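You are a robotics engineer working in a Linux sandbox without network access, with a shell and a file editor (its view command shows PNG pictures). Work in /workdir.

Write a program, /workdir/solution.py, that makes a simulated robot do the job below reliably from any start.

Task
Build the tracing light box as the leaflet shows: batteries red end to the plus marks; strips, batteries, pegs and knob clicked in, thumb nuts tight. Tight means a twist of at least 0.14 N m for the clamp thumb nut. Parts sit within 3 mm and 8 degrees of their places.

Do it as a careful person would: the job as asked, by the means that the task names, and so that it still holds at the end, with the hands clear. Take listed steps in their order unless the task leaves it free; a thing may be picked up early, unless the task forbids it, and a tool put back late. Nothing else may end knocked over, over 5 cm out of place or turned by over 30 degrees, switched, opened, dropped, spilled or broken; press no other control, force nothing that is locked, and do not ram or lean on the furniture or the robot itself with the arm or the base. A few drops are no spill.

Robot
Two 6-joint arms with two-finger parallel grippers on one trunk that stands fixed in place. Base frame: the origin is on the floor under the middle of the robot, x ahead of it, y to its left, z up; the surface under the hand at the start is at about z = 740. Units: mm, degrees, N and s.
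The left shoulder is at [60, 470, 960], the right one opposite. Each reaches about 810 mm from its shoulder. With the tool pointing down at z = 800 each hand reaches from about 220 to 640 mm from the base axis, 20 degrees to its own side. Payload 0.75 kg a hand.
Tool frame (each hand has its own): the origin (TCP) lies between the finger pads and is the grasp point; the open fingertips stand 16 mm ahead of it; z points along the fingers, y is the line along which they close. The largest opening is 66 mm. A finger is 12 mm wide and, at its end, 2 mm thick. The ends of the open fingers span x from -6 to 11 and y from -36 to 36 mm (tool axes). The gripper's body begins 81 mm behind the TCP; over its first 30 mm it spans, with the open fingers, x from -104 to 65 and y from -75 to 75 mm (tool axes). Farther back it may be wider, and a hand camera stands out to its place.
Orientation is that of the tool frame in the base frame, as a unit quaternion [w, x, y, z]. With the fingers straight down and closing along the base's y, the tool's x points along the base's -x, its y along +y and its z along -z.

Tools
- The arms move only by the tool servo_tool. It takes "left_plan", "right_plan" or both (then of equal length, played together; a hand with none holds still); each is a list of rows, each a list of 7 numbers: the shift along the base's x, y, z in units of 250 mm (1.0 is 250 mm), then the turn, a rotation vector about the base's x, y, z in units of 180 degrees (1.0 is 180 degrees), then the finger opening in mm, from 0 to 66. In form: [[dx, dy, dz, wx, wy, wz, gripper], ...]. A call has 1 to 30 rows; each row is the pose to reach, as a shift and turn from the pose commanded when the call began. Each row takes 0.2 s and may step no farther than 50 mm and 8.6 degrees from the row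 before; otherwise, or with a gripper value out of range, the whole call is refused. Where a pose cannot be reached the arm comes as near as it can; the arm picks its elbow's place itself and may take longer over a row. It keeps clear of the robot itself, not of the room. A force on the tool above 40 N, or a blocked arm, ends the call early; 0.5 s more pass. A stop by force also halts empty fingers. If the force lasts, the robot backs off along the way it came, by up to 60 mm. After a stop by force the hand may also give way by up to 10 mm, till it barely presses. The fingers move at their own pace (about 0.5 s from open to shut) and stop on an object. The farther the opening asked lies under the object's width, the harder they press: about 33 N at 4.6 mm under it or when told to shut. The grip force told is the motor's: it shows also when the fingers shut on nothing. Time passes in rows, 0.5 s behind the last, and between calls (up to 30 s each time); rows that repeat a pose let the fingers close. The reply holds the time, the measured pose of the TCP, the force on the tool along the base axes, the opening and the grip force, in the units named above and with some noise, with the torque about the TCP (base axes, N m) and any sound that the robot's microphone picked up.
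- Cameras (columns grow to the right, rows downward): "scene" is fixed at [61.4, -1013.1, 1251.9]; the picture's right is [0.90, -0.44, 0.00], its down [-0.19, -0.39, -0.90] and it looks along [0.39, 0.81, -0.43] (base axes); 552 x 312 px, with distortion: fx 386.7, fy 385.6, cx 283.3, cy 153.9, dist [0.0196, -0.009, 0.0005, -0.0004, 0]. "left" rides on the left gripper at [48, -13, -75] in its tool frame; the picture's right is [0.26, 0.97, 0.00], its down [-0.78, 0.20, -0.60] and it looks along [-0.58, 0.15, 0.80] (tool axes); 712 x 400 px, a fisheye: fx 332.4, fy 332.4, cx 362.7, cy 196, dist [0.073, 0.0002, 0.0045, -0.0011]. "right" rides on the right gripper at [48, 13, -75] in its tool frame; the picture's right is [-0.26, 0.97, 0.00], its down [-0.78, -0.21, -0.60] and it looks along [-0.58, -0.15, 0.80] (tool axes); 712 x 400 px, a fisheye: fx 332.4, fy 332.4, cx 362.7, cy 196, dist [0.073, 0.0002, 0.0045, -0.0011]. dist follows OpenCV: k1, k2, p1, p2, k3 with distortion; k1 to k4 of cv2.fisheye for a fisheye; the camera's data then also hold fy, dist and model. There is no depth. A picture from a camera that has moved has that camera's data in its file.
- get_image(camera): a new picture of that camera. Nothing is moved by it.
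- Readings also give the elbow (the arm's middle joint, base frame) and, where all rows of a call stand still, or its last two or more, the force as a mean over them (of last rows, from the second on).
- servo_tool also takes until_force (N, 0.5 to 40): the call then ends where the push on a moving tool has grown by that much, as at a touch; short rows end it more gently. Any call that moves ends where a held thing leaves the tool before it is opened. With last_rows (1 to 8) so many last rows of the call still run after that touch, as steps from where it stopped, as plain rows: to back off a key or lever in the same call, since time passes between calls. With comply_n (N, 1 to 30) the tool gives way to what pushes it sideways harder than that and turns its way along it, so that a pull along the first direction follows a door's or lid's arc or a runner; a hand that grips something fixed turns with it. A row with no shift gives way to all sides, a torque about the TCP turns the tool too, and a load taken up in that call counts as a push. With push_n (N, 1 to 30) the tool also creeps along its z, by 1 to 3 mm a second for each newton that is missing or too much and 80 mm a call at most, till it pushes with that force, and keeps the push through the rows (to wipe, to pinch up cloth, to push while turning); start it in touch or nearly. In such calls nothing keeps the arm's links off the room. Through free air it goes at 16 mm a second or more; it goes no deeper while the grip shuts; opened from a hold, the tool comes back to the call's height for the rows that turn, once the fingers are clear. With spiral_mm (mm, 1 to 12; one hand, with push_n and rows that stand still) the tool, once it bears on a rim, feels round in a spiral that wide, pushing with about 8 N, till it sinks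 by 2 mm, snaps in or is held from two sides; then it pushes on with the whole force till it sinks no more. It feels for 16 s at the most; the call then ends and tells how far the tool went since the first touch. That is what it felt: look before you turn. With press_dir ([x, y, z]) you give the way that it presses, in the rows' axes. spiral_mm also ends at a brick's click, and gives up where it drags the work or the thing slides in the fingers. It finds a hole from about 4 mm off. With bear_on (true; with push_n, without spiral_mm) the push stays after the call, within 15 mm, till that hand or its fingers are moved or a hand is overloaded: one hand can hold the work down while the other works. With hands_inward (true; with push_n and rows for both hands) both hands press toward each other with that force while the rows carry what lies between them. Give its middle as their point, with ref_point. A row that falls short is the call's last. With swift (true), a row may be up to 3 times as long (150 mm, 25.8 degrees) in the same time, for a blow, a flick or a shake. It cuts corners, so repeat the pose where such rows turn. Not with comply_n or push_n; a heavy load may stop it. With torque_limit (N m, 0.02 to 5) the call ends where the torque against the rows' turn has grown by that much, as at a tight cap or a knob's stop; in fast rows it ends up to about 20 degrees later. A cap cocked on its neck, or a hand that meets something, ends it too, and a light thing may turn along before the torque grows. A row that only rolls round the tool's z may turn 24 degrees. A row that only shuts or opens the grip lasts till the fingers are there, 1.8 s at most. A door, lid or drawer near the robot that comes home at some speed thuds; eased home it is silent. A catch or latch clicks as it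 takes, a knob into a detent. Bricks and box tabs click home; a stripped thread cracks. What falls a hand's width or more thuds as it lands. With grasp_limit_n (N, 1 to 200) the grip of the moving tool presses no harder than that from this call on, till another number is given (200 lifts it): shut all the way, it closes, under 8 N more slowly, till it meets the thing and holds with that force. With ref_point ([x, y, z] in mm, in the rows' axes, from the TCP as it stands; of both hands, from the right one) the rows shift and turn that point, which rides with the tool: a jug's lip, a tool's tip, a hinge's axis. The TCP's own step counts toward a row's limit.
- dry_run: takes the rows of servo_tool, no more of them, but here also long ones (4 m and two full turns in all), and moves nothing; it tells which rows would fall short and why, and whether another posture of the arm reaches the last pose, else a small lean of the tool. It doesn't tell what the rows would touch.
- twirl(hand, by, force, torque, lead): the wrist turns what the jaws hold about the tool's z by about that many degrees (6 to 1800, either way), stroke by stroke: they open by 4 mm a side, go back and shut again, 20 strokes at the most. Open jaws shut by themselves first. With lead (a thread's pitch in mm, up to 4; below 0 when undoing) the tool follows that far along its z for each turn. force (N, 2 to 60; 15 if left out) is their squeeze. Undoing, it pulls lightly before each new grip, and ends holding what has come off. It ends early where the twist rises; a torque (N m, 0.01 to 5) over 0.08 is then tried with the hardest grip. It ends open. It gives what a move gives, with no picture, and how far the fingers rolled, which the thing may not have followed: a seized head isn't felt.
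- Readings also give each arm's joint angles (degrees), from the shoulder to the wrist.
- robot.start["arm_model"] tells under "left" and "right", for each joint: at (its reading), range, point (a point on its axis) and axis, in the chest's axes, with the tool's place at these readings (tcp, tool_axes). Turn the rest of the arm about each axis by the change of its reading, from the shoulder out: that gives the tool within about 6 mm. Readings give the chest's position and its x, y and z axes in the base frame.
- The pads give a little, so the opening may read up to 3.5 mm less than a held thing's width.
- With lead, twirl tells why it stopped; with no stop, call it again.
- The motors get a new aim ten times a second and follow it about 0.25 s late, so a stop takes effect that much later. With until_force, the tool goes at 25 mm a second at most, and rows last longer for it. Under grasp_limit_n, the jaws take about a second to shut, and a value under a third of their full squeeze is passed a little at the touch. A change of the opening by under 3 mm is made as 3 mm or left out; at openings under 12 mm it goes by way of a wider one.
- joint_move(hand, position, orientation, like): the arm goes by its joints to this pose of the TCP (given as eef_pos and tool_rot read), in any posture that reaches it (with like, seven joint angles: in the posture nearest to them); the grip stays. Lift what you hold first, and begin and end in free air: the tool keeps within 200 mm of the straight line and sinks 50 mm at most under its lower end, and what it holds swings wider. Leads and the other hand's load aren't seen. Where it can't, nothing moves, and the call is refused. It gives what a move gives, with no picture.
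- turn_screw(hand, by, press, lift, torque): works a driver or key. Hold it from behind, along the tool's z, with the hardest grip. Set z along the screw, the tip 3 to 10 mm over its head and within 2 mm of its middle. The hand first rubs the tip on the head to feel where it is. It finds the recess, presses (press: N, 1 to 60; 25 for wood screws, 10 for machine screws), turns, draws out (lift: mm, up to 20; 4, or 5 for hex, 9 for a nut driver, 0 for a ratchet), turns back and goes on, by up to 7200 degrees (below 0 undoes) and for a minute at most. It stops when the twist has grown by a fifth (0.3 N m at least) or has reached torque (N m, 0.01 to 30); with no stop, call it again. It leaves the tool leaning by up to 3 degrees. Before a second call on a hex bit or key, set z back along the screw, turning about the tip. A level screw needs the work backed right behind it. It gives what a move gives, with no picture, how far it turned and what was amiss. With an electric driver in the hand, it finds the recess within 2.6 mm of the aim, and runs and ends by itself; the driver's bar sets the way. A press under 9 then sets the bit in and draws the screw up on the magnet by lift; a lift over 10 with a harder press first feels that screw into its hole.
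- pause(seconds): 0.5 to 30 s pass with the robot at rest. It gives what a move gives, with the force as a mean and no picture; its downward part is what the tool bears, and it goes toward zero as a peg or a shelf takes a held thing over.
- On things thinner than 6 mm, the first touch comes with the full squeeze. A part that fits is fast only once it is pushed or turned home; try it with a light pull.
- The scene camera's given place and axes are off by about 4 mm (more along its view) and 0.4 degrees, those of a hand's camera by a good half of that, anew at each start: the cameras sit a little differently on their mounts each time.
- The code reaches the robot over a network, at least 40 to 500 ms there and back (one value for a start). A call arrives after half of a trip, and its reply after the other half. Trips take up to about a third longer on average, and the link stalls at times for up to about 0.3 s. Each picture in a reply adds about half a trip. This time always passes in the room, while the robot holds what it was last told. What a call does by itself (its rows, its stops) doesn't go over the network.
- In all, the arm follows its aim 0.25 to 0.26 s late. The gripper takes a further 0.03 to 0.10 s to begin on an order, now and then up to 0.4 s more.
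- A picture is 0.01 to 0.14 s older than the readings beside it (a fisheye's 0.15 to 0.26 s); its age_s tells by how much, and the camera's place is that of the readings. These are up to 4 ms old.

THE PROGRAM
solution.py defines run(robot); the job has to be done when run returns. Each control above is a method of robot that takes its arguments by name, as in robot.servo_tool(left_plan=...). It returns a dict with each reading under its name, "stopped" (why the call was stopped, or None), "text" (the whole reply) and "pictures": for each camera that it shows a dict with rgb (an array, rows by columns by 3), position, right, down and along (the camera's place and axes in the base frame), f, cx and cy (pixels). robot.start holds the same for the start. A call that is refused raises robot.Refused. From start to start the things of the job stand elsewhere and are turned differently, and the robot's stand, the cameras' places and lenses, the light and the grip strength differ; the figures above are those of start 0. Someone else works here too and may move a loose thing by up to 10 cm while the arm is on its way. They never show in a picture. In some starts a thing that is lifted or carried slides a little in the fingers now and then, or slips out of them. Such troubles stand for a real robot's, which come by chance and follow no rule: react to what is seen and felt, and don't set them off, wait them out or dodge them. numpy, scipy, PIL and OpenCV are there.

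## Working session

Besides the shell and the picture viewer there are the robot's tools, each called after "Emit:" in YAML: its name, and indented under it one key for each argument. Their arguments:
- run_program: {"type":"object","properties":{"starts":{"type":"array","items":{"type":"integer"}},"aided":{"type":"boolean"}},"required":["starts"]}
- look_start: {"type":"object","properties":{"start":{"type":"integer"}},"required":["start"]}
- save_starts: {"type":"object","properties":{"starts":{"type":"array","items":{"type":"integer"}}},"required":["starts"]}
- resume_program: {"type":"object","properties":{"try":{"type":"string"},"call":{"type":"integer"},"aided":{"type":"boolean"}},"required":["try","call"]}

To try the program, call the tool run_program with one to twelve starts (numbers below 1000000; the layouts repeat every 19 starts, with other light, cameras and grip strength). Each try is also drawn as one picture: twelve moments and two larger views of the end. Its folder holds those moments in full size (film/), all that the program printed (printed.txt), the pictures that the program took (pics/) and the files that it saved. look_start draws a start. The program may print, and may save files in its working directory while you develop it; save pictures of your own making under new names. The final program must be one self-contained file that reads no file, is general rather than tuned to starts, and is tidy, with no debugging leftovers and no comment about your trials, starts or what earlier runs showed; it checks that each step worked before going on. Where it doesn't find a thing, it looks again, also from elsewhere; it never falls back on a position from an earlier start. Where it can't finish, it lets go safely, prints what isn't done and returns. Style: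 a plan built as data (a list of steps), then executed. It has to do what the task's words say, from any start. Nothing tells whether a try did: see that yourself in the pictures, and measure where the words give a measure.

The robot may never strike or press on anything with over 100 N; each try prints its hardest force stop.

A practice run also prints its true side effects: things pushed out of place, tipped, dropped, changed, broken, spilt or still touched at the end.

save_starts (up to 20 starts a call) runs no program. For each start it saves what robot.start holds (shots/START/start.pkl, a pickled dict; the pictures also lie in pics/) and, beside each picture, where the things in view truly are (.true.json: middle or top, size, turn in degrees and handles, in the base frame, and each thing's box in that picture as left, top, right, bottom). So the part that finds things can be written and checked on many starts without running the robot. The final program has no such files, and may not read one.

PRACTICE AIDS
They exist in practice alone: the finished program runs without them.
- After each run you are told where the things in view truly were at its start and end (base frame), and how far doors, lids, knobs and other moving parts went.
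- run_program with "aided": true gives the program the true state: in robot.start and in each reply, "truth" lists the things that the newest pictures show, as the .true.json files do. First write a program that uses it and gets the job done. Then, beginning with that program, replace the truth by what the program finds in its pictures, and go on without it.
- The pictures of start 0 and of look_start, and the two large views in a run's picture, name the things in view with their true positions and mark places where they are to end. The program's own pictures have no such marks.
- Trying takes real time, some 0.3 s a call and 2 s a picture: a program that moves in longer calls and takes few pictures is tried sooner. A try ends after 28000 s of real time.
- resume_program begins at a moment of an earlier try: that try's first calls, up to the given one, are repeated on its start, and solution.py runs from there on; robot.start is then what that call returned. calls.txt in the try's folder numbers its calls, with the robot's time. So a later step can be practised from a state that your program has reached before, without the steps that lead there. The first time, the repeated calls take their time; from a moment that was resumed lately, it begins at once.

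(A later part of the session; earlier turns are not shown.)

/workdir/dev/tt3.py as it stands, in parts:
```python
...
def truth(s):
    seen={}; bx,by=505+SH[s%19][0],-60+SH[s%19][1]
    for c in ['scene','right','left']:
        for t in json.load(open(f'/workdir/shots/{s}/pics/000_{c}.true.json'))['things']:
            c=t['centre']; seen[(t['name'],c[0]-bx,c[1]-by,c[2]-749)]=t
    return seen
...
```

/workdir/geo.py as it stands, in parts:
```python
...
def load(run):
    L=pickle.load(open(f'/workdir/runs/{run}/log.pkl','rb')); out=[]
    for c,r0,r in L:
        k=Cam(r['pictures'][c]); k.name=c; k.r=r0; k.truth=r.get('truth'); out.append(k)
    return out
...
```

```bash
cd /workdir; cat src/h_world.py src/i_find.py
```

```text
# ----------------------------------------------------------------------------------------------
# Looking
# ----------------------------------------------------------------------------------------------

class Bench:
    """The two arms, and what is known of the things before them."""

    def __init__(self, robot):
        self.robot, self.calibration, self.things = robot, Calibration(), []
        self.leaflet = Shape([block((0, 150), (-260, 260), (0, 300), "white")], 50), pose((150, -80, TABLE_LEVEL), rot(Y, 15))
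        self.arms = {side: Arm(robot, self.calibration, side) for side in SIDE}

    def bodies(self, but=None):
        return [(thing.shape, thing.pose) for thing in self.things if thing is not but and thing.pose is not None]

    def snap(self, arm, data=None):
        """A picture of the arm's camera, with the pose that the calibration gives it."""
        picture = Picture(data or self.robot.get_image(camera=arm.side)["pictures"][arm.side])
        picture.reading = arm.side, arm.joints, arm.told
        first = Calibration.FIRST[arm.side] + 12
        own = np.eye(42)[first:first + 6]
        spread = own @ self.calibration.spread @ own.T
        if arm.held is None and arm.opening > 60 and np.trace(spread[:3, :3]) > 0.03:
            found = finger_step(picture, self.calibration.mount(arm.side), arm.opening, spread + np.diag([0.1] * 3 + [1e-4] * 3))
            if found:
                self.calibration.learn(own, *found)
        picture.free = finger_mask(picture, self.calibration.mount(arm.side), arm.opening)
        picture.pose = self.calibration.camera(*picture.reading)
        return picture

    def register(self, picture):
        """Fits the board in the picture and learns from that; tells whether it fitted."""
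        views = [(picture, self.bodies())]
        slopes = self.calibration.board_slopes(*picture.reading)
        spread = slopes @ self.calibration.spread @ slopes.T
        ahead = picture.on_level(picture.centre - (0, 90), 0)
        sway = max(norm(picture.project(apply(moved(HERE, step), ahead)) - picture.project(ahead))
                   for step in np.linalg.cholesky(spread + 1e-9 * np.eye(6)).T)
        if sway > 6:
            rough = fit_body(views, BOARD, HERE, spread, (40, 20), None, 100)
            picture.pose = inv(rough.pose) @ picture.pose
            fit = fit_body(views, BOARD, HERE, spread / 9, (12, 6, 3), GRID, 60)
            fit.pose = rough.pose @ fit.pose
        else:
            fit = fit_body(views, BOARD, HERE, spread, (int(6 + 3 * sway), 3), GRID, 12)
        picture.match = fit.match
        if fit.match < 0.3 or fit.count < 60:
            picture.pose = self.calibration.camera(*picture.reading)
            return False
        seen = inv(fit.pose) @ self.calibration.camera(*picture.reading)
        self.calibration.learn(slopes, gap(HERE, fit.pose), fit.information / 3)
        picture.pose = seen
        return True

    def look(self, arm):
        picture = self.snap(arm)
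        self.register(picture)
        return picture

    def find_board(self):
        pictures = [self.snap(arm, self.robot.start["pictures"][side]) for side, arm in self.arms.items()]
        board = rough_board(pictures)
        self.calibration.base = inv(board) @ self.calibration.base
        self.calibration.spread[36:, 36:] = np.diag(np.array([15, 15, 5, 0.05, 0.05, 3.0]) ** 2)
        for picture in pictures:
            picture.pose = self.calibration.camera(*picture.reading)
            self.register(picture)
        return pictures

    def obstacles(self, but=None):
        return Scene([(BOARD, HERE), (TABLE, HERE), self.leaflet] + self.bodies(but))

    def room(self, scene, tools, opening, load=None, within=25.0):
        """How near the hand, and the points it carries, come to the scene at these tool poses."""
        points = hand_skin(opening) if load is None else np.vstack([hand_skin(opening), load])
        return min(scene.distance(apply(tool, points), within).min() for tool in tools)

    def outward(self, arm, point):
        return heading(point - apply(self.calibration.base_pose(), shoulder(arm.side)))

    def raised(self, arm, joints, by):
        """Joint angles with the hand that much higher, and drawn in as far as the arm needs for that."""
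        tool = arm.tool_at(joints)
        inward = -rot(Z, self.outward(arm, tool[:3, 3])) @ X
        options = (arm.solve(shifted(tool, by * Z + back * inward)) for back in (0, 8, 20, 40, 70, -25, -60))
        return next((found for found in options if found is not None), joints)

    def travel(self, arm, joints, jaws=None):
        """Takes the hand to these joint angles through free air."""
        scene = self.obstacles(arm.held)
        load = None if arm.held is None else apply(arm.hold, arm.held.shape.skin)
        width = max(arm.opening, jaws or 0)
        ends = [arm.exact_joints(), joints]
        needed = min(14, self.room(scene, map(arm.tool_at, ends), width, load) - 2)
        top = max(arm.tool_at(end)[2, 3] for end in ends)
        best = (-np.inf, None)
        for rise in (None, 0, 35, 80, 140):
            over = [] if rise is None else [self.raised(arm, end, top + rise - arm.tool_at(end)[2, 3]) for end in ends]
            room = self.room(scene, map(arm.tool_at, arm.sweep(over + [joints], 22)), width, load)
            best = max(best, (room, over), key=lambda option: option[0])
            if room >= needed:
                break
        return arm.follow(arm.sweep(best[1] + [joints], 36 if arm.held is None else 28), jaws)[0]

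    def park(self, arm):
        joints = arm.solve(self.calibration.base_pose() @ pose((330, -430 * SIDE[arm.side], 990), DOWN))
        if np.abs(joints - arm.joints).max() > 6:
            self.travel(arm, joints)

    def viewpoint(self, arm, point, distance, swing=0):
        """Joint angles from which the arm's camera sees a point clear of the fingers, steeply from above."""
        scene, mount = self.obstacles(arm.held), self.calibration.mount(arm.side)
        aim = apply(mount, distance * unit((0, -0.28, 1)))
        for tilt, less in itertools.product((-12, -4, 4, 12, 20, 30, 40), (1, 0.5)):
            axes = rot(Z, self.outward(arm, point)) @ rot(Y, -tilt) @ rot(Z, swing * less) @ DOWN
            tool = pose(point - axes @ aim, axes)
            joints = arm.solve(tool)
            if joints is not None and self.room(scene, [tool], OPEN) > 18:
                return joints
        return None
# ----------------------------------------------------------------------------------------------
# Finding the parts
# ----------------------------------------------------------------------------------------------

CELL = 2.0
MAP_X, MAP_Y = np.arange(-256, 290, CELL), np.arange(-600, 520, CELL)


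def ramp(value, zero, one):
    return np.clip((value - zero) / (one - zero), 0, 1)


def likeness(picture, rgb, paint):
    """How much these colours look like a paint, from 0 to 1."""
    r, g, b = np.moveaxis(rgb, -1, 0)
    top = rgb.max(-1) + 8
    ruddy, yellow = (r - g) / top, (g - b) / top
    if paint == "blue":
        return ramp(yellow, -0.1, -0.22)
    if paint == "red":
        return ramp(ruddy, 0.3, 0.55) * ramp(yellow, 0.16, 0.08)
    if paint == "orange":
        return ramp(ruddy, 0.26, 0.36) * ramp(yellow, 0.08, 0.16)
    if paint == "brass":
        return ramp(yellow, 0.27, 0.38) * ramp(ruddy, 0.32, 0.24)
    if paint == "black":
        return ramp(top, 150, 110) * ramp(np.maximum(np.abs(ruddy), np.abs(ruddy + yellow)), 0.2, 0.1)
    pale = ramp(ruddy + yellow, 0.7 * picture.warmth, 0.4 * picture.warmth) * ramp(ruddy, -0.12, -0.06)
    if paint == "led":
        return ramp(yellow, 0.05, 0.15) * ramp(ruddy, 0.14, 0.08) * ramp(ruddy, -0.1, -0.05)
    return pale * (ramp(top, 60, 90) if paint == "grey" else ramp(top, 125, 165))


def table_warmth(picture):
    """How much redder than blue the table is in this picture."""
    rgb = picture.image[::8, ::8][picture.free[::8, ::8]]
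    warmth = (rgb[:, 0] - rgb[:, 2]) / (rgb.max(1) + 8)
    wooden = (warmth > 0.07) & (rgb[:, 0] > 170)
    return float(np.clip(np.percentile(warmth[wooden], 35), 0.1, 0.3)) if wooden.sum() > 40 else 0.2


def height_map(bodies):
    """The level of the broad surfaces of these bodies over the map's cells."""
    scene, heights = Scene(bodies), np.full((len(MAP_X), len(MAP_Y)), TABLE_LEVEL, np.float32)
    for middle, reach in zip(scene.middle, np.einsum("kij,kj->ki", np.abs(scene.axes), scene.half)):
        if min(reach[:2]) > 8:
            under = np.ix_(np.abs(MAP_X - middle[0]) <= reach[0], np.abs(MAP_Y - middle[1]) <= reach[1])
            heights[under] = np.maximum(heights[under], middle[2] + reach[2])
    return heights


def cell_of(point):
    return tuple(int(np.clip(round((p - axis[0]) / CELL), 0, len(axis) - 1)) for p, axis in zip(point, (MAP_X, MAP_Y)))


def candidates(kind, pictures, heights):
    """Places and headings, best first, where the pictures show a patch of the kind's size and paints."""
    lying = kind.shape.skin @ kind.rests[0][0].T
    length, width, tall = np.ptp(lying, axis=0)
    ground = np.dstack([*np.meshgrid(MAP_X, MAP_Y, indexing="ij"), heights + kind.raised + 0.7 * tall])
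    total, weight = np.zeros(heights.shape), np.zeros(heights.shape)
    for picture in pictures:
        pixels, ray = picture.project(ground), ground - picture.pose[:3, 3]
        steep = picture.shows(pixels) * ramp(-unit(ray)[..., 2], 0.35, 0.95) ** 2 * (250 / np.linalg.norm(ray, axis=2)) ** 2
        rgb = picture.colours(pixels)
        total += steep * np.max([likeness(picture, rgb, paint) for paint in kind.paints if paint not in ("led", "grey")], axis=0)
        weight += steep
    patch, seen = (total / np.maximum(weight, 1e-3)).astype(np.float32), (weight > 0.01).astype(np.float32)
    half = int(np.hypot(length, width) / 2 / CELL) + 8
    grid = np.dstack(np.meshgrid(*[np.arange(-half, half + 1) * CELL] * 2, indexing="ij"))
    responses, yaws = [], np.arange(0, 180, 6) if length > 40 or width > 40 else np.arange(0, 180, 45)
    for yaw in yaws:
        out = (np.abs(grid @ rot(Z, yaw)[:2, :2]) - (length / 2, width / 2)).max(2)
        inner, ring = ((mask / mask.sum()).astype(np.float32) for mask in (out < -0.5, (out > 5) & (out < 11)))
        responses.append(cv2.filter2D(patch, -1, inner) / np.maximum(cv2.filter2D(seen, -1, inner), 0.7)
                         - 1.2 * cv2.filter2D(patch, -1, ring))
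    best, found = np.max(responses, axis=0), []
    for i, j in np.argwhere((best == ndimage.maximum_filter(best, 7)) & (best > 0.17)):
        found.append((best[i, j], np.array([MAP_X[i], MAP_Y[j], heights[i, j] + kind.raised]),
                      yaws[np.argmax([r[i, j] for r in responses])]))
    return [entry[1:] for entry in sorted(found, key=lambda entry: -entry[0])]


def evidence(kind, T, views):
    """How well the colours in the views bear out a part at this pose, up to 1, and how much of it they show."""
    score, weight, shown = 0.0, 0.0, 0.0
    for picture, others in views:
        outline = picture.project(apply(T, kind.shape.skin))
        scale = picture.focal[0] / norm(T[:3, 3] - picture.pose[:3, 3])
        step = max(np.sqrt(cv2.contourArea(cv2.convexHull(outline.astype(np.float32))) / 350), 0.9)
        margin = int(max(4 * scale / step, 2))
        low = np.maximum(outline.min(0) - margin * step, 0)
        high = np.minimum(outline.max(0) + margin * step, picture.free.shape[::-1])
        if (high - low < 2 * step).any():
            continue
        pixels = np.dstack(np.meshgrid(np.arange(low[0], high[0], step), np.arange(low[1], high[1], step)))
        hull = np.zeros(pixels.shape[:2], np.uint8)
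        cv2.fillConvexPoly(hull, cv2.convexHull(np.round((outline - low) / step).astype(np.int32)), 1)
        pixels = pixels[(cv2.dilate(hull, np.ones((2 * margin + 1,) * 2, np.uint8)) > 0) & picture.shows(pixels)]
        scene = Scene([(kind.shape, T)] + others)
        _, solid, normal = scene.cast(picture.pose[:3, 3], picture.rays(pixels))
        paint, own, rgb = scene.looks(solid, normal)[0], (solid >= 0) & (solid < scene.first[1]), picture.colours(pixels)
        like = {name: likeness(picture, rgb, name) for name in kind.paints}
        telling = np.max([like[name] for name in kind.paints if name not in ("led", "grey")], axis=0)
        alike = np.isin(paint, [PAINT[name] for name in kind.paints] + [PAINT["alloy"], PAINT["hole"]])
        counted = own & (np.isin(paint, [PAINT[name] for name in kind.paints]) | (normal[:, 2] > 0.7) & (paint == PAINT["alloy"]))
        inside = np.select([paint == PAINT[name] for name in ("blue", "red") if name in like] + [counted],
                           [like[name] for name in ("blue", "red") if name in like] + [np.max(list(like.values()), axis=0)])
        area = counted.sum() * (step / scale) ** 2
        if counted.sum() > 10:
            sharp = area * min(scale, 2.5) ** 2
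            score += sharp * (inside[counted].sum() - 0.7 * telling[~own & ~alike].sum()) / counted.sum()
            weight, shown = weight + sharp, max(shown, area)
    return score / max(weight, 1e-9), shown


def marked(kind, T, views):
    """How well the views show a strip's LEDs or a knob's hole where this pose has them, from -1 to 1; 0 if hidden."""
    shape = kind.shape
    marks = np.flatnonzero(np.isin(shape.paint, (PAINT["led"], PAINT["hole"])))
    if len(marks) == 0 or kind.paints[0] not in ("white", "black") or shape.size > 60:
        return 0.0
    leds = shape.paint[marks[0]] == PAINT["led"]
    if leds:
        spots = shape.middle[marks] + (0, 0, 0.3)
        beside = spots + (5.25, 0, 0)
    else:
        around = np.array([(np.cos(a), np.sin(a), 0) for a in np.arange(8) * np.pi / 4])
        spots, beside = (around * radius + (0, 0, shape.low[2] - 0.1) for radius in (2, 6.5))
    votes = [0.0]
    for picture, others in views:
        eye, points = picture.pose[:3, 3], apply(T, np.vstack([spots, beside]))
        facing = unit(eye - T[:3, 3]) @ T[:3, 2] * (1 if leds else -1)
        depth = Scene([(shape, T)] + others).cast(eye, unit(points - eye))[0]
        pixels = picture.project(points)
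        clear = (picture.shows(pixels) & (depth > np.linalg.norm(points - eye, axis=1) - 1.5)).reshape(2, -1).all(0)
        sharp = facing * picture.focal[0] / norm(eye - T[:3, 3])
        if clear.sum() >= 3 and sharp > 0.25:
            spot, side = picture.colours(pixels).reshape(2, -1, 3)[:, clear] + 10
            contrast = (np.median(side[:, 2] / side[:, 1] - spot[:, 2] / spot[:, 1]) / 0.05 if leds
                        else (1 - spot.mean() / side.mean()) / 0.12)
            votes.append(np.clip(contrast - 1, -1, 1) * min(sharp, 1))
    return float(np.clip(max(votes) + min(votes), -1, 1))


def lying_spread(place, lift, lean, turn):
    return np.diag(np.array([place, place, lift, lean, lean, turn], float) ** 2)


def identify(kind, spot, yaw, views):
    """The best account of a part lying near a spot, of all the ways it can lie: its worth and its fit."""
    guesses = []
    for axes, period in kind.rests:
        long = kind.shape.size > 20
        for turn in yaw + np.arange(0, max(period, 1), 180 if long else 30):
            lying = rot(Z, turn) @ axes
            points = kind.shape.skin @ lying.T
            T = pose(spot - np.r_[(points.min(0) + points.max(0))[:2] / 2, points[:, 2].min()], lying)
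            guesses.append((evidence(kind, T, views[:2])[0], len(guesses), T, id(axes)))
    guesses.sort(key=lambda guess: -guess[0])
    tried, best = [], (-1.0, None)
    for rank, (score, _, T, rest) in enumerate(guesses):
        if score < 0.1 and rank or tried.count(rest) >= (2 if kind.shape.size > 20 else 3) or score < guesses[0][0] - 0.3:
            continue
        tried.append(rest)
        fit = fit_body(views, kind.shape, T, lying_spread(4, 3, 7, 6 if kind.shape.size > 20 else 14), (10, 4), None, 16)
        askew = min(angle(fit.pose[2, :3], axes[2]) if not kind.round else
                    abs(angle(fit.pose[:3, 2], Z) - angle(axes[:, 2], Z)) for axes, _ in kind.rests)
        worth = (evidence(kind, fit.pose, views)[0] + 0.6 * fit.match + 0.25 * marked(kind, fit.pose, views)
                 - 0.004 * askew - 0.02 * (fit.pose[2, 2] < -0.7))
        if worth > best[0]:
            best = worth, fit
    return best


def best_views(pictures, point, size, others, count=3):
    """Those of the pictures that show most of what lies about a point."""
    around = point + size * np.array([(np.cos(a), np.sin(a), 0) for a in np.arange(8) * np.pi / 4] + [(0, 0, 0)])
    merits = []
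    for picture in pictures:
        ray = point - picture.pose[:3, 3]
        merits.append(picture.shows(picture.project(around)).mean() ** 2 * ramp(-unit(ray)[2], 0.1, 0.8) / norm(ray))
    return [(pictures[k], others) for k in np.argsort(merits)[::-1][:count] if merits[k] > 0.1 * max(merits)]


def search(name, wanted, pictures, bodies, heights, near=None, within=np.inf):
    """Up to so many parts of a kind that the pictures show besides the given bodies."""
    kind, found, failures = KINDS[name], [], 0
    for spot, yaw in candidates(kind, pictures, heights):
        others = bodies + [(thing.shape, thing.pose) for _, thing in found]
        middle = spot + (0, 0, 0.5 * np.ptp(kind.shape.skin @ kind.rests[0][0][2]))
        if (near is not None and norm((spot - near)[:2]) > within) or Scene(others).distance(middle[None])[0] < 1.5:
            continue
        worth, fit = identify(kind, spot, yaw, best_views(pictures, middle, kind.shape.size, others))
        if worth > 0.55 and Scene(others).distance(fit.pose[None, :3, 3])[0] > 1:
            found.append((worth, Thing(name, fit.pose, np.linalg.inv(fit.information + np.linalg.inv(lying_spread(4, 3, 7, 14))))))
        else:
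            failures += 1
        if sum(worth > 0.95 for worth, _ in found) >= wanted or len(found) + failures >= wanted + 5:
            break
    return sorted(found, key=lambda entry: -entry[0])[:wanted]
```

```bash
cd /workdir; cat py build.py lib.py dev/harness.py dev/e2.py dev/off.py dev/t_det.py dev/tt3.py zoom.py boxfit.py dev/e1.py; ls runs runs/009_start3 start0 start0/pics shots/0
```

```text
#!/bin/sh
PYTHONPATH=$PYTHONPATH:/workdir:/workdir/dev exec python "$@"
import glob,sys
def source(upto='z'):
    return '\n\n'.join(open(f).read().rstrip()+'\n' for f in sorted(glob.glob('/workdir/src/*.py')) if f.split('/')[-1][0]<=upto)
if __name__=='__main__':
    s=source()
    for f in sys.argv[1:]: s+='\n\n'+open(f).read()
    open('/workdir/solution.py','w').write(s)
    compile(s,'solution.py','exec')
import sys; sys.path.insert(0,'/workdir')
import build,pickle,time
open('/tmp/_all.py','w').write(build.source())
exec(compile(build.source(),'/tmp/_all.py','exec'))
np.set_printoptions(precision=2,suppress=True,linewidth=170)
def save(f,im): cv2.imwrite(f,np.ascontiguousarray(im[...,::-1]))
def tile(ims,cols,f='/workdir/v/a.png'):
    h=max(i.shape[0] for i in ims);w=max(i.shape[1] for i in ims)
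    W=np.zeros((h*((len(ims)+cols-1)//cols),w*cols,3),np.uint8)
    for k,i in enumerate(ims): W[k//cols*h:k//cols*h+i.shape[0],k%cols*w:k%cols*w+i.shape[1]]=i
    save(f,W)
def wire(pic,bodies,k=2,crop=None,which=None,text=None,col=(255,0,255)):
    im=cv2.resize(pic.rgb,None,fx=k,fy=k,interpolation=cv2.INTER_CUBIC); sc=Scene(bodies); eye=pic.pose[:3,3]
    for n,(s,T) in enumerate(bodies):
        if which is not None and n not in which: continue
        so,u,t=s.edges(apply(inv(T),eye)); P=apply(T,s.points(so,u)); px=pic.project(P); ok=pic.shows(px); P=P[ok];px=px[ok]
        if not len(P): continue
        ok=sc.cast(eye,unit(P-eye))[0]>np.linalg.norm(P-eye,axis=1)-.6
        q=np.round((px[ok]+.5)*k-.5).astype(int); im[q[:,1],q[:,0]]=col
        if k>=3: im[q[:,1]+1,q[:,0]]=col; im[q[:,1],q[:,0]+1]=col
    if crop is not None: im=im[max(0,int(crop[1]*k)):int(crop[3]*k),max(0,int(crop[0]*k)):int(crop[2]*k)].copy()
    if text: cv2.putText(im,text,(3,12),0,.45,(255,0,0),1)
    return im
def oldpic(c):
    p=Picture(dict(rgb=c.rgb,f=c.f[0],fy=c.f[1],cx=c.c[0],cy=c.c[1],dist=c.k,right=c.R0[:,0],down=c.R0[:,1],along=c.R0[:,2],position=c.t0))
    p.pose=pose(c.t+[0,10,0],c.R); p.hand=c.name; p.r=c.r
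    return p
def revive(d):
    p=Picture.__new__(Picture); p.__dict__.update(d); p.image=cv2.GaussianBlur(p.rgb.astype(np.float32),(0,0),0.7); return p
import pickle,os,time as _time,traceback
class Rec:
    def __init__(s,robot):
        s.r=robot; s.start=robot.start; s.Refused=robot.Refused; s.log=[('start',{},robot.start)]; s.quiet=False
    def __getattr__(s,n):
        f=getattr(s.r,n)
        def g(**k):
            t0=_time.time(); r=f(**k); r['real']=_time.time()-t0; s.log.append((n,k,r))
            t=[l for l in r['text'].split('\n') if not l.startswith(('left_','right_','chest','time','truth','left joints allow','right joints allow'))]
            if t and n!='get_image' and not s.quiet: print('   #%d'%(len(s.log)-1),r.get('time'),n,t)
            return r
        return g
    def save(s): pickle.dump(s.log,open('log.pkl','wb'))
np.set_printoptions(precision=1,suppress=True,linewidth=170)
def tilted(az,t): return rot(Z,az)@rot(Y,-t)@DOWN
def tip_at(p,R): return pose(np.array(p,float)-R@TIP,R)
def outward(arm,p): return heading(np.array(p)[:2]-apply(arm.calibration.base_pose(),shoulder(arm.side))[:2])
def go(arm,T,up=0):
    q=arm.solve(T)
    if q is None: print('no reach',T[:3,3]); return False
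    c=[]
    if up:
        for A in (arm.tool,T):
            for back in (0,15,30,50,80):
                v=arm.solve(shifted(A,np.r_[-back*unit(np.r_[np.cos(np.radians(outward(arm,A[:3,3]))),np.sin(np.radians(outward(arm,A[:3,3])))]),max(0,up-A[2,3])]))
                if v is not None: c.append(v); break
    arm.follow(arm.sweep(c+[q])); return True
def run(robot):
    T0=_time.time(); robot=Rec(robot); b=Bench(robot); pics=b.find_board(); L,R=b.arms['left'],b.arms['right']
    try:
        for a in(L,R): a.anchor()
        b.park(L)
        for a,views in ((R,[((-130,-60),0),((-130,-390),0),((90,-420),0),((90,-190),30)]),(L,[((-130,260),0),((-110,60),0),((90,60),0),((70,300),0)])):
            for p,sw in views:
                q=b.viewpoint(a,np.r_[p,0.],270,sw)
                if q is None: print('none',p); continue
                b.travel(a,q); pic=b.look(a); pics.append(pic); print(p,'m%.2f'%pic.match,pic.pose[:3,3],end=' ')
            if a is R: b.park(R)
    finally:
        for p in pics: p.image=None
        print('real',T0,_time.time()-T0,sum(r.get('real',0) for n,k,r in robot.log if n=='get_image'),sum(r.get('real',0) for n,k,r in robot.log if n!='get_image'))
        pickle.dump(([p.__dict__ for p in pics],b.calibration.base_pose()),open('pics.pkl','wb'))
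from lib import *
from types import SimpleNamespace as NS
def startbench(s):
    r=pickle.load(open(f'/workdir/shots/{s}/start.pkl','rb')); b=Bench(NS(start=r)); return b,b.find_board()
import glob
def survey(name):
    pics,base=pickle.load(open(glob.glob(f'/workdir/runs/{name}*/pics.pkl')[0],'rb')); return [revive(d) for d in pics],base
from off import *
from zoom import zoom
from tt3 import truth
import sys
ims=[]
for name in sys.argv[1:]:
    ps,base=survey(name); s=int(name.split('start')[1]); tr=truth(s%19)
    for p in ps: p.warmth=table_warmth(p)
    bodies=[(BOARD,HERE)]; H=height_map(bodies); res=[]
    for n,k in KINDS.items():
        t0=time.time(); f=search(n,k.count,ps,bodies,H); out=f'{n} {time.time()-t0:.1f}s'
        for w,t in f:
            bodies.append((t.shape,t.pose)); c=t.pose[:3,3]
            d=min([np.array(kk[1:])-c for kk in tr if n in kk[0]] or [np.zeros(3)],key=norm)
            out+=f' | {w:.2f} {c.round().astype(int)} e{norm(d):.0f} t{angle(t.pose[:3,2],Z):.0f}'
            v=best_views(ps,c,k.shape.size,[])[0][0]; ims.append(zoom(v,c,k.shape.size*2.6,130,bodies=[(t.shape,t.pose)],ticks=False))
        print(out+(' MISSING' if len(f)<k.count else ''))
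    res=bodies; pickle.dump([(n,T) for (sh,T) in bodies[1:] for n,k in KINDS.items() if k.shape is sh],open(f'/tmp/det_{name}.pkl','wb'))
tile(ims,10)
import json,sys
SH={0:(0,0),1:(0,50),2:(50,50),3:(0,150),4:(50,100),5:(0,0),6:(0,150),7:(0,150),8:(50,100),9:(0,200),10:(0,50),11:(50,150),12:(0,150),13:(0,100),14:(50,100),15:(0,150),16:(50,100),17:(0,150),18:(0,50)}
def truth(s):
    seen={}; bx,by=505+SH[s%19][0],-60+SH[s%19][1]
    for c in ['scene','right','left']:
        for t in json.load(open(f'/workdir/shots/{s}/pics/000_{c}.true.json'))['things']:
            c=t['centre']; seen[(t['name'],c[0]-bx,c[1]-by,c[2]-749)]=t
    return seen
if __name__=='__main__':
  for s in range(19):
    seen=truth(s); print(s,SH[s],end=''); last=None
    for k in sorted(seen):
        t=seen[k]
        if k[0].endswith('bar'): continue
        if k[0]!=last: print('|',k[0].split()[-1][:3],end=''); last=k[0]
        if t['tilt'] or k[1]>95 or 'panel' in k[0]: print(f"({k[1]:.0f},{k[2]:.0f},{k[3]:.0f};{t['yaw']:.0f}"+(f" T{t['tilt']:.0f}" if t['tilt'] else '')+')',end='')
        else: print('.',end='')
    print()
from lib import *
def zoom(p,P,size=30,n=240,up=Z,text='',bodies=None,ticks=True):
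    P=np.array(P,float); eye=p.pose[:3,3]; d=unit(P-eye); r=unit(np.cross(d,up if abs(d@up)<.985 else X)); u=np.cross(r,d)
    g=(np.arange(n)-n/2+.5)/n*size; Q=P+g[None,:,None]*r-g[:,None,None]*u
    uv=p.project(Q).astype(np.float32); im=cv2.remap(p.rgb,uv[...,0],uv[...,1],cv2.INTER_LANCZOS4)
    if bodies:
        sc=Scene(bodies)
        for s,T in bodies:
            so,uu,t=s.edges(apply(inv(T),eye)); W=apply(T,s.points(so,uu)); W=W[np.linalg.norm(np.cross(W-P,d),axis=1)<size]
            if not len(W): continue
            W=W[sc.cast(eye,unit(W-eye))[0]>np.linalg.norm(W-eye,axis=1)-.6]-eye; W=W*(norm(P-eye)/(W@d))[:,None]
            for a,b in zip(W@r,-W@u):
                if max(abs(a),abs(b))<size/2-.3: cv2.circle(im,(int(a/size*n+n/2),int(b/size*n+n/2)),1 if n>=300 else 0,(255,0,255),-1)
    if ticks:
        for k in range(-int(size/10),int(size/10)+1):
            x=int(n/2+k*5*n/size); cv2.line(im,(x,n-4),(x,n),(0,0,255)); cv2.line(im,(0,x),(4,x),(0,0,255))
    cv2.putText(im,f'{text} el{np.degrees(np.arcsin(-d[2])):.0f} az{heading(d):.0f}',(3,12),0,.4,(255,0,0),1)
    return im
def nearest(pics,P,k):
    P=np.array(P,float); c=[(norm(p.pose[:3,3]-P),i) for i,p in pics.items() if p.shows(p.project(P+5*np.r_[np.eye(3),-np.eye(3)])).all()]
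    return [i for _,i in sorted(c)[:k]]
from lib import *
import geo,json,os
from types import SimpleNamespace as NS
P0=dict(gx=-60,gy=8,mx0=-225,mx1=105,my0=-417,my1=323,bz=9,by0=-176,H=31,wx=80,wi=60,wy=90,wj=80,
 pitch=30,ci=6.5,co=9,cx0=37,cx1=49,ce=52,cz=20,cez=20,cb=44,cbz=12,
 hx=-26,hp=30,hy=-136,bw=4,bl=27,bez=13,ki=7.5,ko=10,ky=18,kw=3,kz=24,py=-171,pl=4,pw=1,
 nx=-60,ny=-136,nr=8,nz=15,sr=3,sz=28,sx=70,sy=80,stz=52,ei=27,eo=29,ew=6,ez=30,
 fg=.5,fw=6,fl=14,fz=8,rx=-180,ry=-2,rw=10,rl=80,rz=12,rh=3.5,rp=60,
 ux=-168,ux2=-90,uy=-249,uy2=-349,udx=10,udy=19,us=2,uz=5,tx0=-180,tx1=-120,ty=223,tdy=58,tl=14,tw=4,tz=8,qx=0,qy=223,qdy=58,ql=45,qw=4,qz=8)
if os.path.exists('P.json'): P0.update(json.load(open('P.json')))
def model(P):
    p=NS(**P); S=[block((p.mx0,p.mx1),(p.my0,p.my1),(-2,0),'mat'),block((-p.wx,p.wx),(p.by0,p.wy),(0,p.bz),'wood'),block((-p.wi,p.wi),(-p.wj,p.wj),(p.bz-1,p.bz+.3),'white')]
    S.append(block((p.mx0,p.mx1),(p.my0,p.my1),(-9,-2),'wood'))
    for s in(-1,1):
        S+=[block((s*p.wi,s*p.wx),(-p.wy,p.wy),(p.bz,p.H),'wood'),block((-p.wi,p.wi),(s*p.wj,s*p.wy),(p.bz,p.H),'wood')]
        for k in range(-2,3):
            y=k*p.pitch
            S+=[block((s*p.cx1,s*p.ce),span(y,2*p.co),(p.bz,p.cez),'black'),block((s*p.cb,s*p.cx1),span(y,2*p.ci),(p.bz,p.cbz),'black')]
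            S+=[block((s*p.cx0,s*p.cx1),(y+t*p.ci,y+t*p.co),(p.bz,p.cz),'black') for t in(-1,1)]
        S+=[rod(s*p.sx,t*p.sy,(p.H,p.stz),3,'steel') for t in(-1,1)]
        for y,t in((p.by0,-1),(p.wy,1)):
            x=s*(p.wx+p.fg);y=y+t*p.fg
            S+=[block((x,x+s*p.fw),(y-t*p.fl,y+t*p.fw),(0,p.fz),'wood'),block((x,x-s*p.fl),(y,y+t*p.fw),(0,p.fz),'wood')]
    for k in range(4):
        x=p.hx+k*p.hp
        S+=[block(span(x,2*p.bw),span(p.hy,2*p.bl),(p.bz,p.bez),'black'),block(span(x,2*p.pl),span(p.py,2*p.pw),(p.bz,p.bz+.2),'red'),block(span(x,2*p.pw),span(p.py,2*p.pl),(p.bz,p.bz+.2),'red')]
        for s in(-1,1):
            S+=[block(span(x,2*p.ew),(p.hy+s*p.ei,p.hy+s*p.eo),(p.bz,p.ez),'steel')]
            S+=[block((x+t*p.ki,x+t*p.ko),span(p.hy+s*p.ky,2*p.kw),(p.bz,p.kz),'black') for t in(-1,1)]
    S+=[rod(p.nx,p.ny,(p.bz,p.nz),p.nr,'alloy'),rod(p.nx,p.ny,(p.nz,p.sz),p.sr,'steel')]
    S+=[block(span(p.rx,2*p.rw),span(p.ry,2*p.rl),(0,p.rz),'wood')]+[rod(p.rx,p.ry+k*p.rp,(p.rz-.5,p.rz+.05),p.rh,'hole') for k in(-1,0,1)]
    S+=[block(span(x+a*p.udx,2*p.us),span(y+b*p.udy,2*p.us),(0,p.uz),'wood') for x in(p.ux,p.ux2) for y in(p.uy,p.uy2) for a in(-1,1) for b in(-1,1)]
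    for s in(-1,1):
        S+=[block(span(x,2*p.tl),span(p.ty+s*p.tdy,2*p.tw),(0,p.tz),'wood') for x in(p.tx0,p.tx1)]
        S+=[block(span(p.qx,2*p.ql),span(p.qy+s*p.qdy,2*p.qw),(0,p.qz),'wood')]
    return S
def lines(P):
    a=[(x,y,0,0,1,0) for x in P['gx']+50*np.arange(-3,4) for y in np.arange(-405,312,2.)]+[(x,y,0,1,0,0) for y in P['gy']+50*np.arange(-8,7) for x in np.arange(-215,95,2.)]
    a=np.array(a,float); return a[:,:3],a[:,3:]
mt=dict(right=moved(camera_mount('right'),np.array([-2.2,2.1,1.4,0,0,.2])),left=moved(camera_mount('left'),np.array([-.5,-.45,1.24,0,0,0])))
B=pose((505,-58,749))
def getpics():
    C=pickle.load(open('C0.pkl','rb')); pics={}
    for i,c in enumerate(C):
        if c.fit and i not in(52,53,61,47):
            p=oldpic(c); p.pose=inv(B)@p.pose; p.free=finger_mask(p,mt[c.name],c.r[c.name+'_opening']); pics[i]=p
    return pics
bar=Shape([block((-10,10),(-90,90),(8,16),'black')]); others=[(bar,pose((-120,223,0))),(bar,pose((-180,223,0)))]
if __name__=='__main__':
    pics=getpics(); names=[k for k in P0 if k not in('gx','gy')]+['gx','gy']; P=dict(P0); I=np.eye(4)
    for reach in (10,7,5,4,3,3):
        sh=Shape(model(P)); ln=lines(P); ds=[]
        for k in names:
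            s2=model({**P,k:P[k]+.01}); ds.append((np.array([s[1] for s in s2])-sh.middle,np.array([s[2] for s in s2])-sh.half))
        Hs=np.zeros((len(names),)*2);g=np.zeros(len(names))
        for i,p in pics.items():
            f=fit_body([(p,others)],sh,I,np.diag([1,1,1,.3,.3,.3])**2*(9 if reach==10 else 1),(max(reach-2,3),),ln,0); p.pose=inv(f.pose)@p.pose; p.match=f.match
            e=Edges(p,[(sh,I)]+others,0,reach,ln); Jc=e.slopes(I); 
            Jp=np.stack([((p.project(e.local+.01*a)-e.pixels)*e.normal).sum(1)/.01 for a in np.eye(3)],1)
            J=np.stack([(Jp*(dm[e.solid]+e.scaled*dh[e.solid])).sum(1)/.01*~e.line for dm,dh in ds],1)
            J[e.line,-2]=Jp[e.line,0];J[e.line,-1]=Jp[e.line,1]
            sc=max(reach/2.5,.8); like=e.quality*np.exp(-.5*(e.offset/sc)**2); sha=like/(like.sum(1,keepdims=True)+.15); w=sha.sum(1); r=(sha*e.offset).sum(1)/(w+1e-9)
            A=Jc.T@(Jc*w[:,None])+np.eye(6)*.5;Bm=Jc.T@(J*w[:,None]); Hs+=J.T@(J*w[:,None])-Bm.T@np.linalg.solve(A,Bm); g+=J.T@(w*r)-Bm.T@np.linalg.solve(A,Jc.T@(w*r))
        d=np.linalg.solve(Hs+np.eye(len(names))*3,g); sd=np.sqrt(np.diag(np.linalg.inv(Hs+np.eye(len(names))*.01)))
        for k,v in zip(names,d): P[k]+=v*1.2
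        print(reach,np.mean([p.match for p in pics.values()]),np.abs(d).max())
    print(' '.join(f'{k}={P[k]:.1f}'+('?' if s>.15 else '') for k,s in zip(names,sd)))
    json.dump(P,open('P.json','w')); pickle.dump({i:p.pose for i,p in pics.items()},open('poses.pkl','wb'))
    sh=Shape(model(P),.5)
    tile([wire(pics[i],[(sh,I)]+others,2,c,[0]) for i,c in((13,(60,0,480,250)),(21,(200,0,620,250)),(25,(60,0,480,250)),(40,(100,0,520,250)),(2,(60,0,480,250)),(55,(200,100,620,350)))],2)
def run(robot):
    robot=Rec(robot); b=Bench(robot); pics=b.find_board(); L,R=b.arms['left'],b.arms['right']; fr=[]
    old=Arm.follow
    def follow(s,path,jaws=None):
        q0=s.exact_joints(); o=old(s,path,jaws); fr.append((s.side,q0,path[-1],o[1],s.aim(path[-1],o[1]),s.exact_joints(),len(path))); return o
    Arm.follow=follow
    try:
        for a in(L,R): a.anchor()
        def park(a): go(a,a.calibration.base_pose()@pose((300,-420*SIDE[a.side],980),DOWN))
        park(L)
        def see(a,p,daz,t,h):
            for tt in range(t,50,4):
                Rm=tilted(outward(a,p)+daz,tt); T=tip_at(np.array(p)+[0,0,h]-Rm[:,0]*[8,8,0],Rm)
                if a.solve(T) is not None: break
            if not go(a,T,70): return
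            e0=apply(T,TIP)-apply(a.tool,TIP); n=len(robot.log); e=a.home_in(T); n=len(robot.log)-n
            before=a.tool; pic=b.look(a); pics.append(pic); g=gap(before,a.tool)
            print(a.side[0],p,tt,e0,'%.1f in %d'%(e,n),'m%.2f'%pic.match,g)
        for p in ((-100,-300,0),(0,-150,30),(-100,-100,20)): see(R,p,0,0,150)
        for p in ((-214,13,0),(-157,52,0),(-218,-435,-9),(-136,-307,0),(25,-225,0),(-107,-58,0),(-59,-135,20)):
            for daz,t,h in ((0,0,35),(60,10,30),(-70,0,30),(0,25,25)): see(R,p,daz,t,h)
        park(R)
        for p in ((-100,250,0),(0,100,30)): see(L,p,0,0,150)
        for p in ((-212,201,0),(-157,52,0),(0,225,15),(60,380,10),(0,165,10),(-120,225,16)):
            for daz,t,h in ((0,0,45),(60,10,40),(-70,0,40),(0,25,35)): see(L,p,daz,t,h)
        print(b.calibration.state,L.lag,R.lag)
    finally:
        for p in pics: p.image=None
        robot.save(); pickle.dump(([p.__dict__ for p in pics],fr),open('pics.pkl','wb'))
runs:
002_start1
003_start0
004_start0
005_start0
006_start0
007_start0
008_start0
009_start14
009_start2
009_start3
009_start5

runs/009_start3:
calls.txt
film
film.png
pics
pics.pkl
printed.txt
solution.py

shots/0:
pics
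start.pkl

start0:
pics

start0/pics:
000_left.json
000_left.png
000_right.json
000_right.png
000_scene.json
000_scene.png
```

View /workdir/start0/pics/000_scene.png

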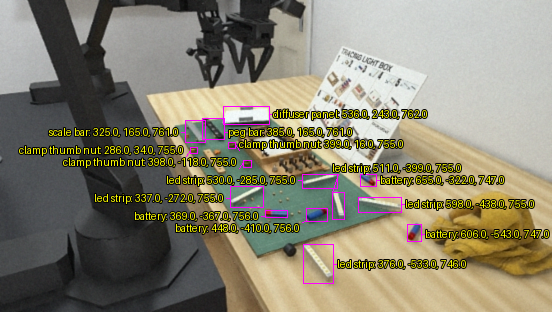

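View /workdir/start0/pics/000_left.png

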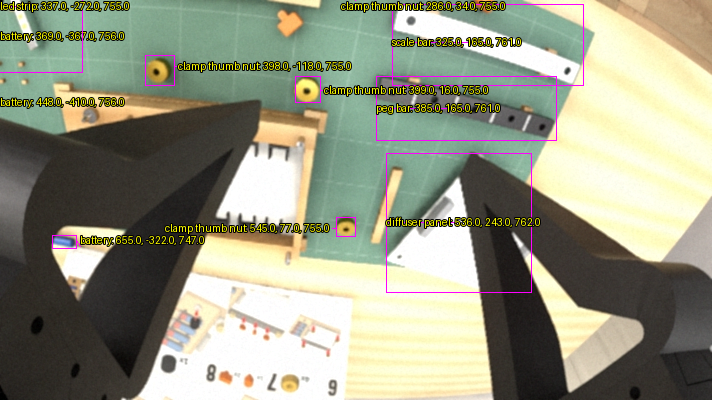

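```bash
cd /workdir; ./py dev/tt3.py; ./py dev/t_det.py 009_start3 009_start2 009_start5 009_start14; cat runs/009_start3/printed.txt | cut -c1-600 | head -20
```

```text
0 (0, 0)| bat..(101,-483,-2;-150)(150,-262,-2;-88 T23)| nut....| pan(31,303,13;-112 T7)| str.....
1 (0, 50)| bat...(-65,-468,-2;-133 T20)| nut....| pan(10,225,16;-90)| str....(125,-357,-3;93 T90)
2 (50, 50)| bat..(-108,-429,3;-57 T16).| nut....| pan(10,307,12;0 T9)| str.(-20,-426,-3;88 T90)..(105,-426,-3;16 T90)
3 (0, 150)| bat....| nut...(118,56,1;-81 T90)| pan(36,251,16;-179)| str(-144,-415,5;110 T22)....
4 (50, 100)| bat..(66,-433,2;-90 T11)(141,-350,-2;95 T124)| nut....| pan(10,225,16;-90)| str.....
5 (0, 0)| bat...(118,-442,-2;68)| nut...(114,-30,0;-142 T23)| pan(-6,276,16;83)| str....(111,-294,6;72 T10)
6 (0, 150)| bat...(55,-433,2;102 T11)| nut....| pan(30,303,13;-20 T8)| str(-164,-422,4;-130 T11).(-58,-424,-3;96 T90)..
7 (0, 150)| bat(-193,-431,3;-95 T12)...| nut....| pan(3,266,16;81)| str...(101,-388,6;164)(129,-264,-3;177)
8 (50, 100)| bat....| nut....| pan(10,225,16;-90)| str....(124,-259,-3;5 T90)
9 (0, 200)| bat....| nut....| pan(22,246,16;-93)| str...(46,-427,4;20 T8)(124,-368,-3;-100 T90)
10 (0, 50)| bat..(98,-442,-2;-34 T135)(124,-217,-2;-75 T104)| nut....| pan(67,283,15;91 T10)| str.....
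11 (50, 150)| bat....| nut....| pan(31,311,13;49 T6)| str.....
12 (0, 150)| bat(-186,-445,-2;-144 T111)...| nut....| pan(35,298,13;174 T9)| str.(-90,-445,3;-2 T6)(-19,-431,4;-9 T8).(65,-421,5;10 T9)
13 (0, 100)| bat....| nut....| pan(31,219,16;86)| str....(173,-444,-3;-81)
14 (50, 100)| bat...(152,-428,-2;-95)| nut....| pan(10,225,16;-90)| str....(184,-284,-3;7)
15 (0, 150)| bat....| nut....| pan(35,244,16;-96)| str.(-86,-434,3;-41 T8)...
16 (50, 100)| bat....| nut....| pan(10,225,16;-90)| str..(40,-428,4;138 T9).(125,-363,3;-148 T10)
17 (0, 150)| bat..(-49,-461,-2;7 T6).| nut...(119,-7,1;-99 T90)| pan(13,276,16;-9)| str.....
18 (0, 50)| bat...(193,-356,-2;52)| nut....| pan(19,290,15;161 T9)| str...(38,-423,4;50 T11)(97,-274,6;-92)
panel 0.8s | 1.21 [ 37 252   8] e8 t2
scale bar 0.9s | 1.41 [-180  226   12] e1 t5
peg bar 0.9s | 0.98 [-120  225   12] e0 t1
battery 1.0s | 1.28 [  13 -365    7] e0 t89 | 1.27 [-104 -205    7] e0 t89 | 1.24 [-179 -113    6] e1 t95 | 1.23 [-134 -254    6] e1 t92
strip 1.4s | 0.90 [-245   88   -4] e440 t89 | 0.73 [-111  491   -3] e764 t91 | 0.65 [-117  393   -3] e668 t89 | 0.60 [-204  482   -4] e776 t93 | 0.59 [-238  155   -3] e491 t88
nut 1.0s | 1.05 [-128  -85    6] e0 t2 | 1.03 [-126   62    5] e1 t3 | 0.94 [ 131 -519   -1] e506 t2 | 0.87 [120  56  -3] e4 t79
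round peg 0.4s | 1.14 [117  -8  -3] e0 t90
flat peg 0.7s | 0.73 [-140  -47    4] e0 t91 MISSING
knob 0.5s | 1.11 [ 116 -195    0] e0 t91
panel 0.7s | 1.25 [ 12 306   4] e8 t10
scale bar 0.9s | 1.27 [-179  224   15] e4 t7
peg bar 0.9s | 1.22 [-120  225   12] e1 t2
battery 0.9s | 1.20 [-166 -167    7] e1 t91 | 1.19 [-118 -259    7] e1 t91 | 1.17 [ -12 -196    7] e1 t89 | 1.14 [-107 -428   -3] e6 t90
strip 1.5s | 1.28 [  21 -316    7] e1 t6 | 1.27 [ -19 -427   -4] e2 t85 | 1.22 [ -53 -316    7] e2 t19 | 1.22 [  88 -330    6] e1 t5 | 1.13 [ 106 -427   -5] e2 t175
nut 1.2s | 1.13 [-119   98    7] e1 t6 | 1.06 [-128  -85    5] e1 t2 | 0.96 [-128  -30    6] e0 t3 | 0.89 [ 123 -573    0] e548 t91
round peg 0.9s | 0.74 [-35 191   2] e0 t177
flat peg 1.0s | 0.63 [ 27 151   3] e0 t91 | 0.56 [-33 122   3] e0 t91
knob 1.6s | 0.94 [-173 -211    6] e0 t1
panel 0.8s | 1.19 [ -7 275  12] e4 t1
scale bar 0.9s | 1.30 [-180  225   14] e2 t4
peg bar 1.2s | 0.77 [-120  225   11] e1 t1
battery 1.0s | 1.29 [  42 -216    6] e1 t91 | 1.24 [-199 -357    6] e1 t91 | 1.18 [  23 -491   -2] e1 t92 | 1.13 [ 118 -442   -2] e0 t90
strip 1.3s | 0.89 [-245  138   -2] e493 t92 | 0.66 [-203  504   -3] e828 t92 MISSING
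nut 1.2s | 0.85 [ 118 -556    4] e500 t84 | 0.81 [-124   29    6] e1 t6 | 0.81 [114 -31  -3] e3 t86 | 0.74 [ 120 -573    2] e514 t88
round peg 0.6s | 0.58 [ 30 120   5] e0 t84
(-130, -60) m0.56 [-191.6 -111.4  251.7] (-130, -390) m0.62 [-175.2 -385.8  266.2] (90, -420) m0.60 [  10.8 -413.7  256.1] (90, -190) m0.65 [ -15.7 -290.1  226.2] (-130, 260) m0.38 [-178.4  252.5  268. ] (-110, 60) m0.52 [-153.    68.8  267.3] (90, 60) m0.63 [-15.3  94.2 246.8] (70, 300) m0.42 [ 27.6 279.5 266.7] real 1798684649.8061302 28.232316493988037 6.009907007217407 20.37543249130249Traceback (most recent call last):
  File "/workdir/dev/t_det.py", line 11, in <module>
    t0=time.time(); f=search(n,k.count,ps,bodies,H); out=f'{n} {time.time()-t0:.1f}s'
                      ~~~~~~^^^^^^^^^^^^^^^^^^^^^^^
  File "/tmp/_all.py", line 1239, in search
    worth, fit = identify(kind, spot, yaw, best_views(pictures, middle, kind.shape.size, others))
                 ~~~~~~~~^^^^^^^^^^^^^^^^^^^^^^^^^^^^^^^^^^^^^^^^^^^^^^^^^^^^^^^^^^^^^^^^^^^^^^^^
  File "/tmp/_all.py", line 1214, in identify
    worth = (evidence(kind, fit.pose, views)[0] + 0.6 * fit.match + 0.25 * marked(kind, fit.pose, views)
             ~~~~~~~~^^^^^^^^^^^^^^^^^^^^^^^
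  File "/tmp/_all.py", line 1147, in evidence
    paint, own, rgb = scene.looks(solid, normal)[0], (solid >= 0) & (solid < scene.first[1]), picture.colours(pixels)
                                                                                              ~~~~~~~~~~~~~~~^^^^^^^^
  File "/tmp/_all.py", line 377, in colours
    grid = pixels.reshape(len(pixels), -1, 2)
ValueError: cannot reshape array of size 0 into shape (0,newaxis,2)
```

View /workdir/v/a.png

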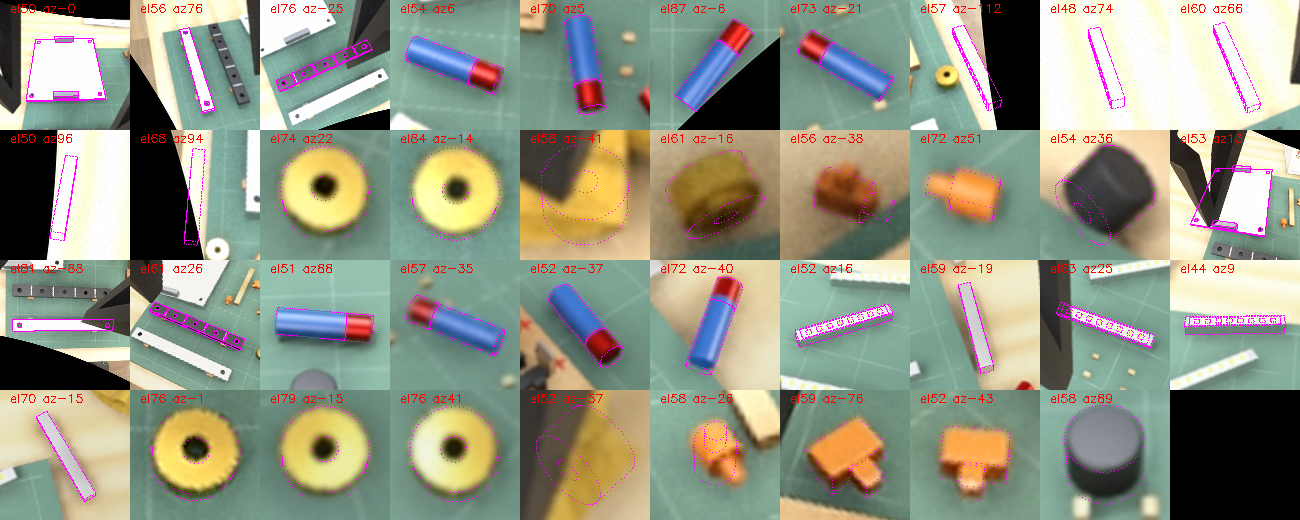

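```bash
cd /workdir; cat > /tmp/s.py <<'E'
from tt3 import *
import collections
S=collections.defaultdict(set)
for s in range(19):
    for k,t in truth(s).items():
        S[k[0]].add((tuple(t.get('size',[])),))
for k,v in S.items(): print(k,list(v)[:4])
for k,t in truth(0).items(): print(k,{a:b for a,b in t.items() if a not in('name','centre','box')})
E
./py /tmp/s.py; grep -i -A25 "truly\|true" runs/009_start3/printed.txt | cut -c1-300 | head; python - <<'E'
import json
print(json.load(open('/workdir/shots/0/pics/000_left.true.json')).keys())
E
```

```text
diffuser panel [((180.0, 160.0, 16.0),)]
peg bar [((180.0, 20.0, 8.0),)]
scale bar [((180.0, 20.0, 8.0),)]
battery [((50.0, 14.0, 14.0),)]
led strip [((12.0, 96.0, 13.0),)]
clamp thumb nut [((21.0, 21.0, 13.0),)]
('diffuser panel', 31.0, 303.0, 13.0) {'size': [180.0, 160.0, 16.0], 'yaw': -112.0, 'tilt': 7, 'foot_top_z': [740.0, 784.0]}
('peg bar', -120.0, 225.0, 12.0) {'size': [180.0, 20.0, 8.0], 'yaw': -90.0, 'tilt': 0, 'foot_top_z': [757.0, 765.0]}
('scale bar', -180.0, 225.0, 12.0) {'size': [180.0, 20.0, 8.0], 'yaw': -90.0, 'tilt': 0, 'foot_top_z': [757.0, 765.0]}
('battery', 150.0, -262.0, -2.0) {'size': [50.0, 14.0, 14.0], 'yaw': -88.0, 'tilt': 23, 'foot_top_z': [738.0, 756.0]}
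('battery', 101.0, -483.0, -2.0) {'size': [50.0, 14.0, 14.0], 'yaw': -150.0, 'tilt': 0, 'foot_top_z': [740.0, 754.0]}
('battery', -57.0, -350.0, 7.0) {'size': [50.0, 14.0, 14.0], 'yaw': 8.0, 'tilt': 0, 'foot_top_z': [749.0, 763.0]}
('battery', -136.0, -307.0, 7.0) {'size': [50.0, 14.0, 14.0], 'yaw': 151.0, 'tilt': 0, 'foot_top_z': [749.0, 763.0]}
('led strip', 25.0, -225.0, 6.0) {'size': [12.0, 96.0, 13.0], 'yaw': -90.0, 'tilt': 0, 'foot_top_z': [749.0, 762.0]}
('led strip', -168.0, -212.0, 6.0) {'size': [12.0, 96.0, 13.0], 'yaw': -70.0, 'tilt': 0, 'foot_top_z': [749.0, 762.0]}
('led strip', 6.0, -339.0, 6.0) {'size': [12.0, 96.0, 13.0], 'yaw': 155.0, 'tilt': 0, 'foot_top_z': [749.0, 762.0]}
('led strip', 93.0, -378.0, 6.0) {'size': [12.0, 96.0, 13.0], 'yaw': -135.0, 'tilt': 0, 'foot_top_z': [749.0, 762.0]}
('led strip', -129.0, -473.0, -3.0) {'size': [12.0, 96.0, 13.0], 'yaw': 178.0, 'tilt': 0, 'foot_top_z': [740.0, 753.0]}
('clamp thumb nut', -219.0, 94.0, 6.0) {'size': [21.0, 21.0, 13.0], 'yaw': 92.0, 'tilt': 0, 'foot_top_z': [749.0, 762.0]}
('clamp thumb nut', 40.0, 137.0, 6.0) {'size': [21.0, 21.0, 13.0], 'yaw': -93.0, 'tilt': 0, 'foot_top_z': [749.0, 762.0]}
('clamp thumb nut', -106.0, 76.0, 6.0) {'size': [21.0, 21.0, 13.0], 'yaw': -85.0, 'tilt': 0, 'foot_top_z': [749.0, 762.0]}
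('clamp thumb nut', -107.0, -58.0, 6.0) {'size': [21.0, 21.0, 13.0], 'yaw': 130.0, 'tilt': 0, 'foot_top_z': [749.0, 762.0]}
dict_keys(['time_s', 'things'])
```

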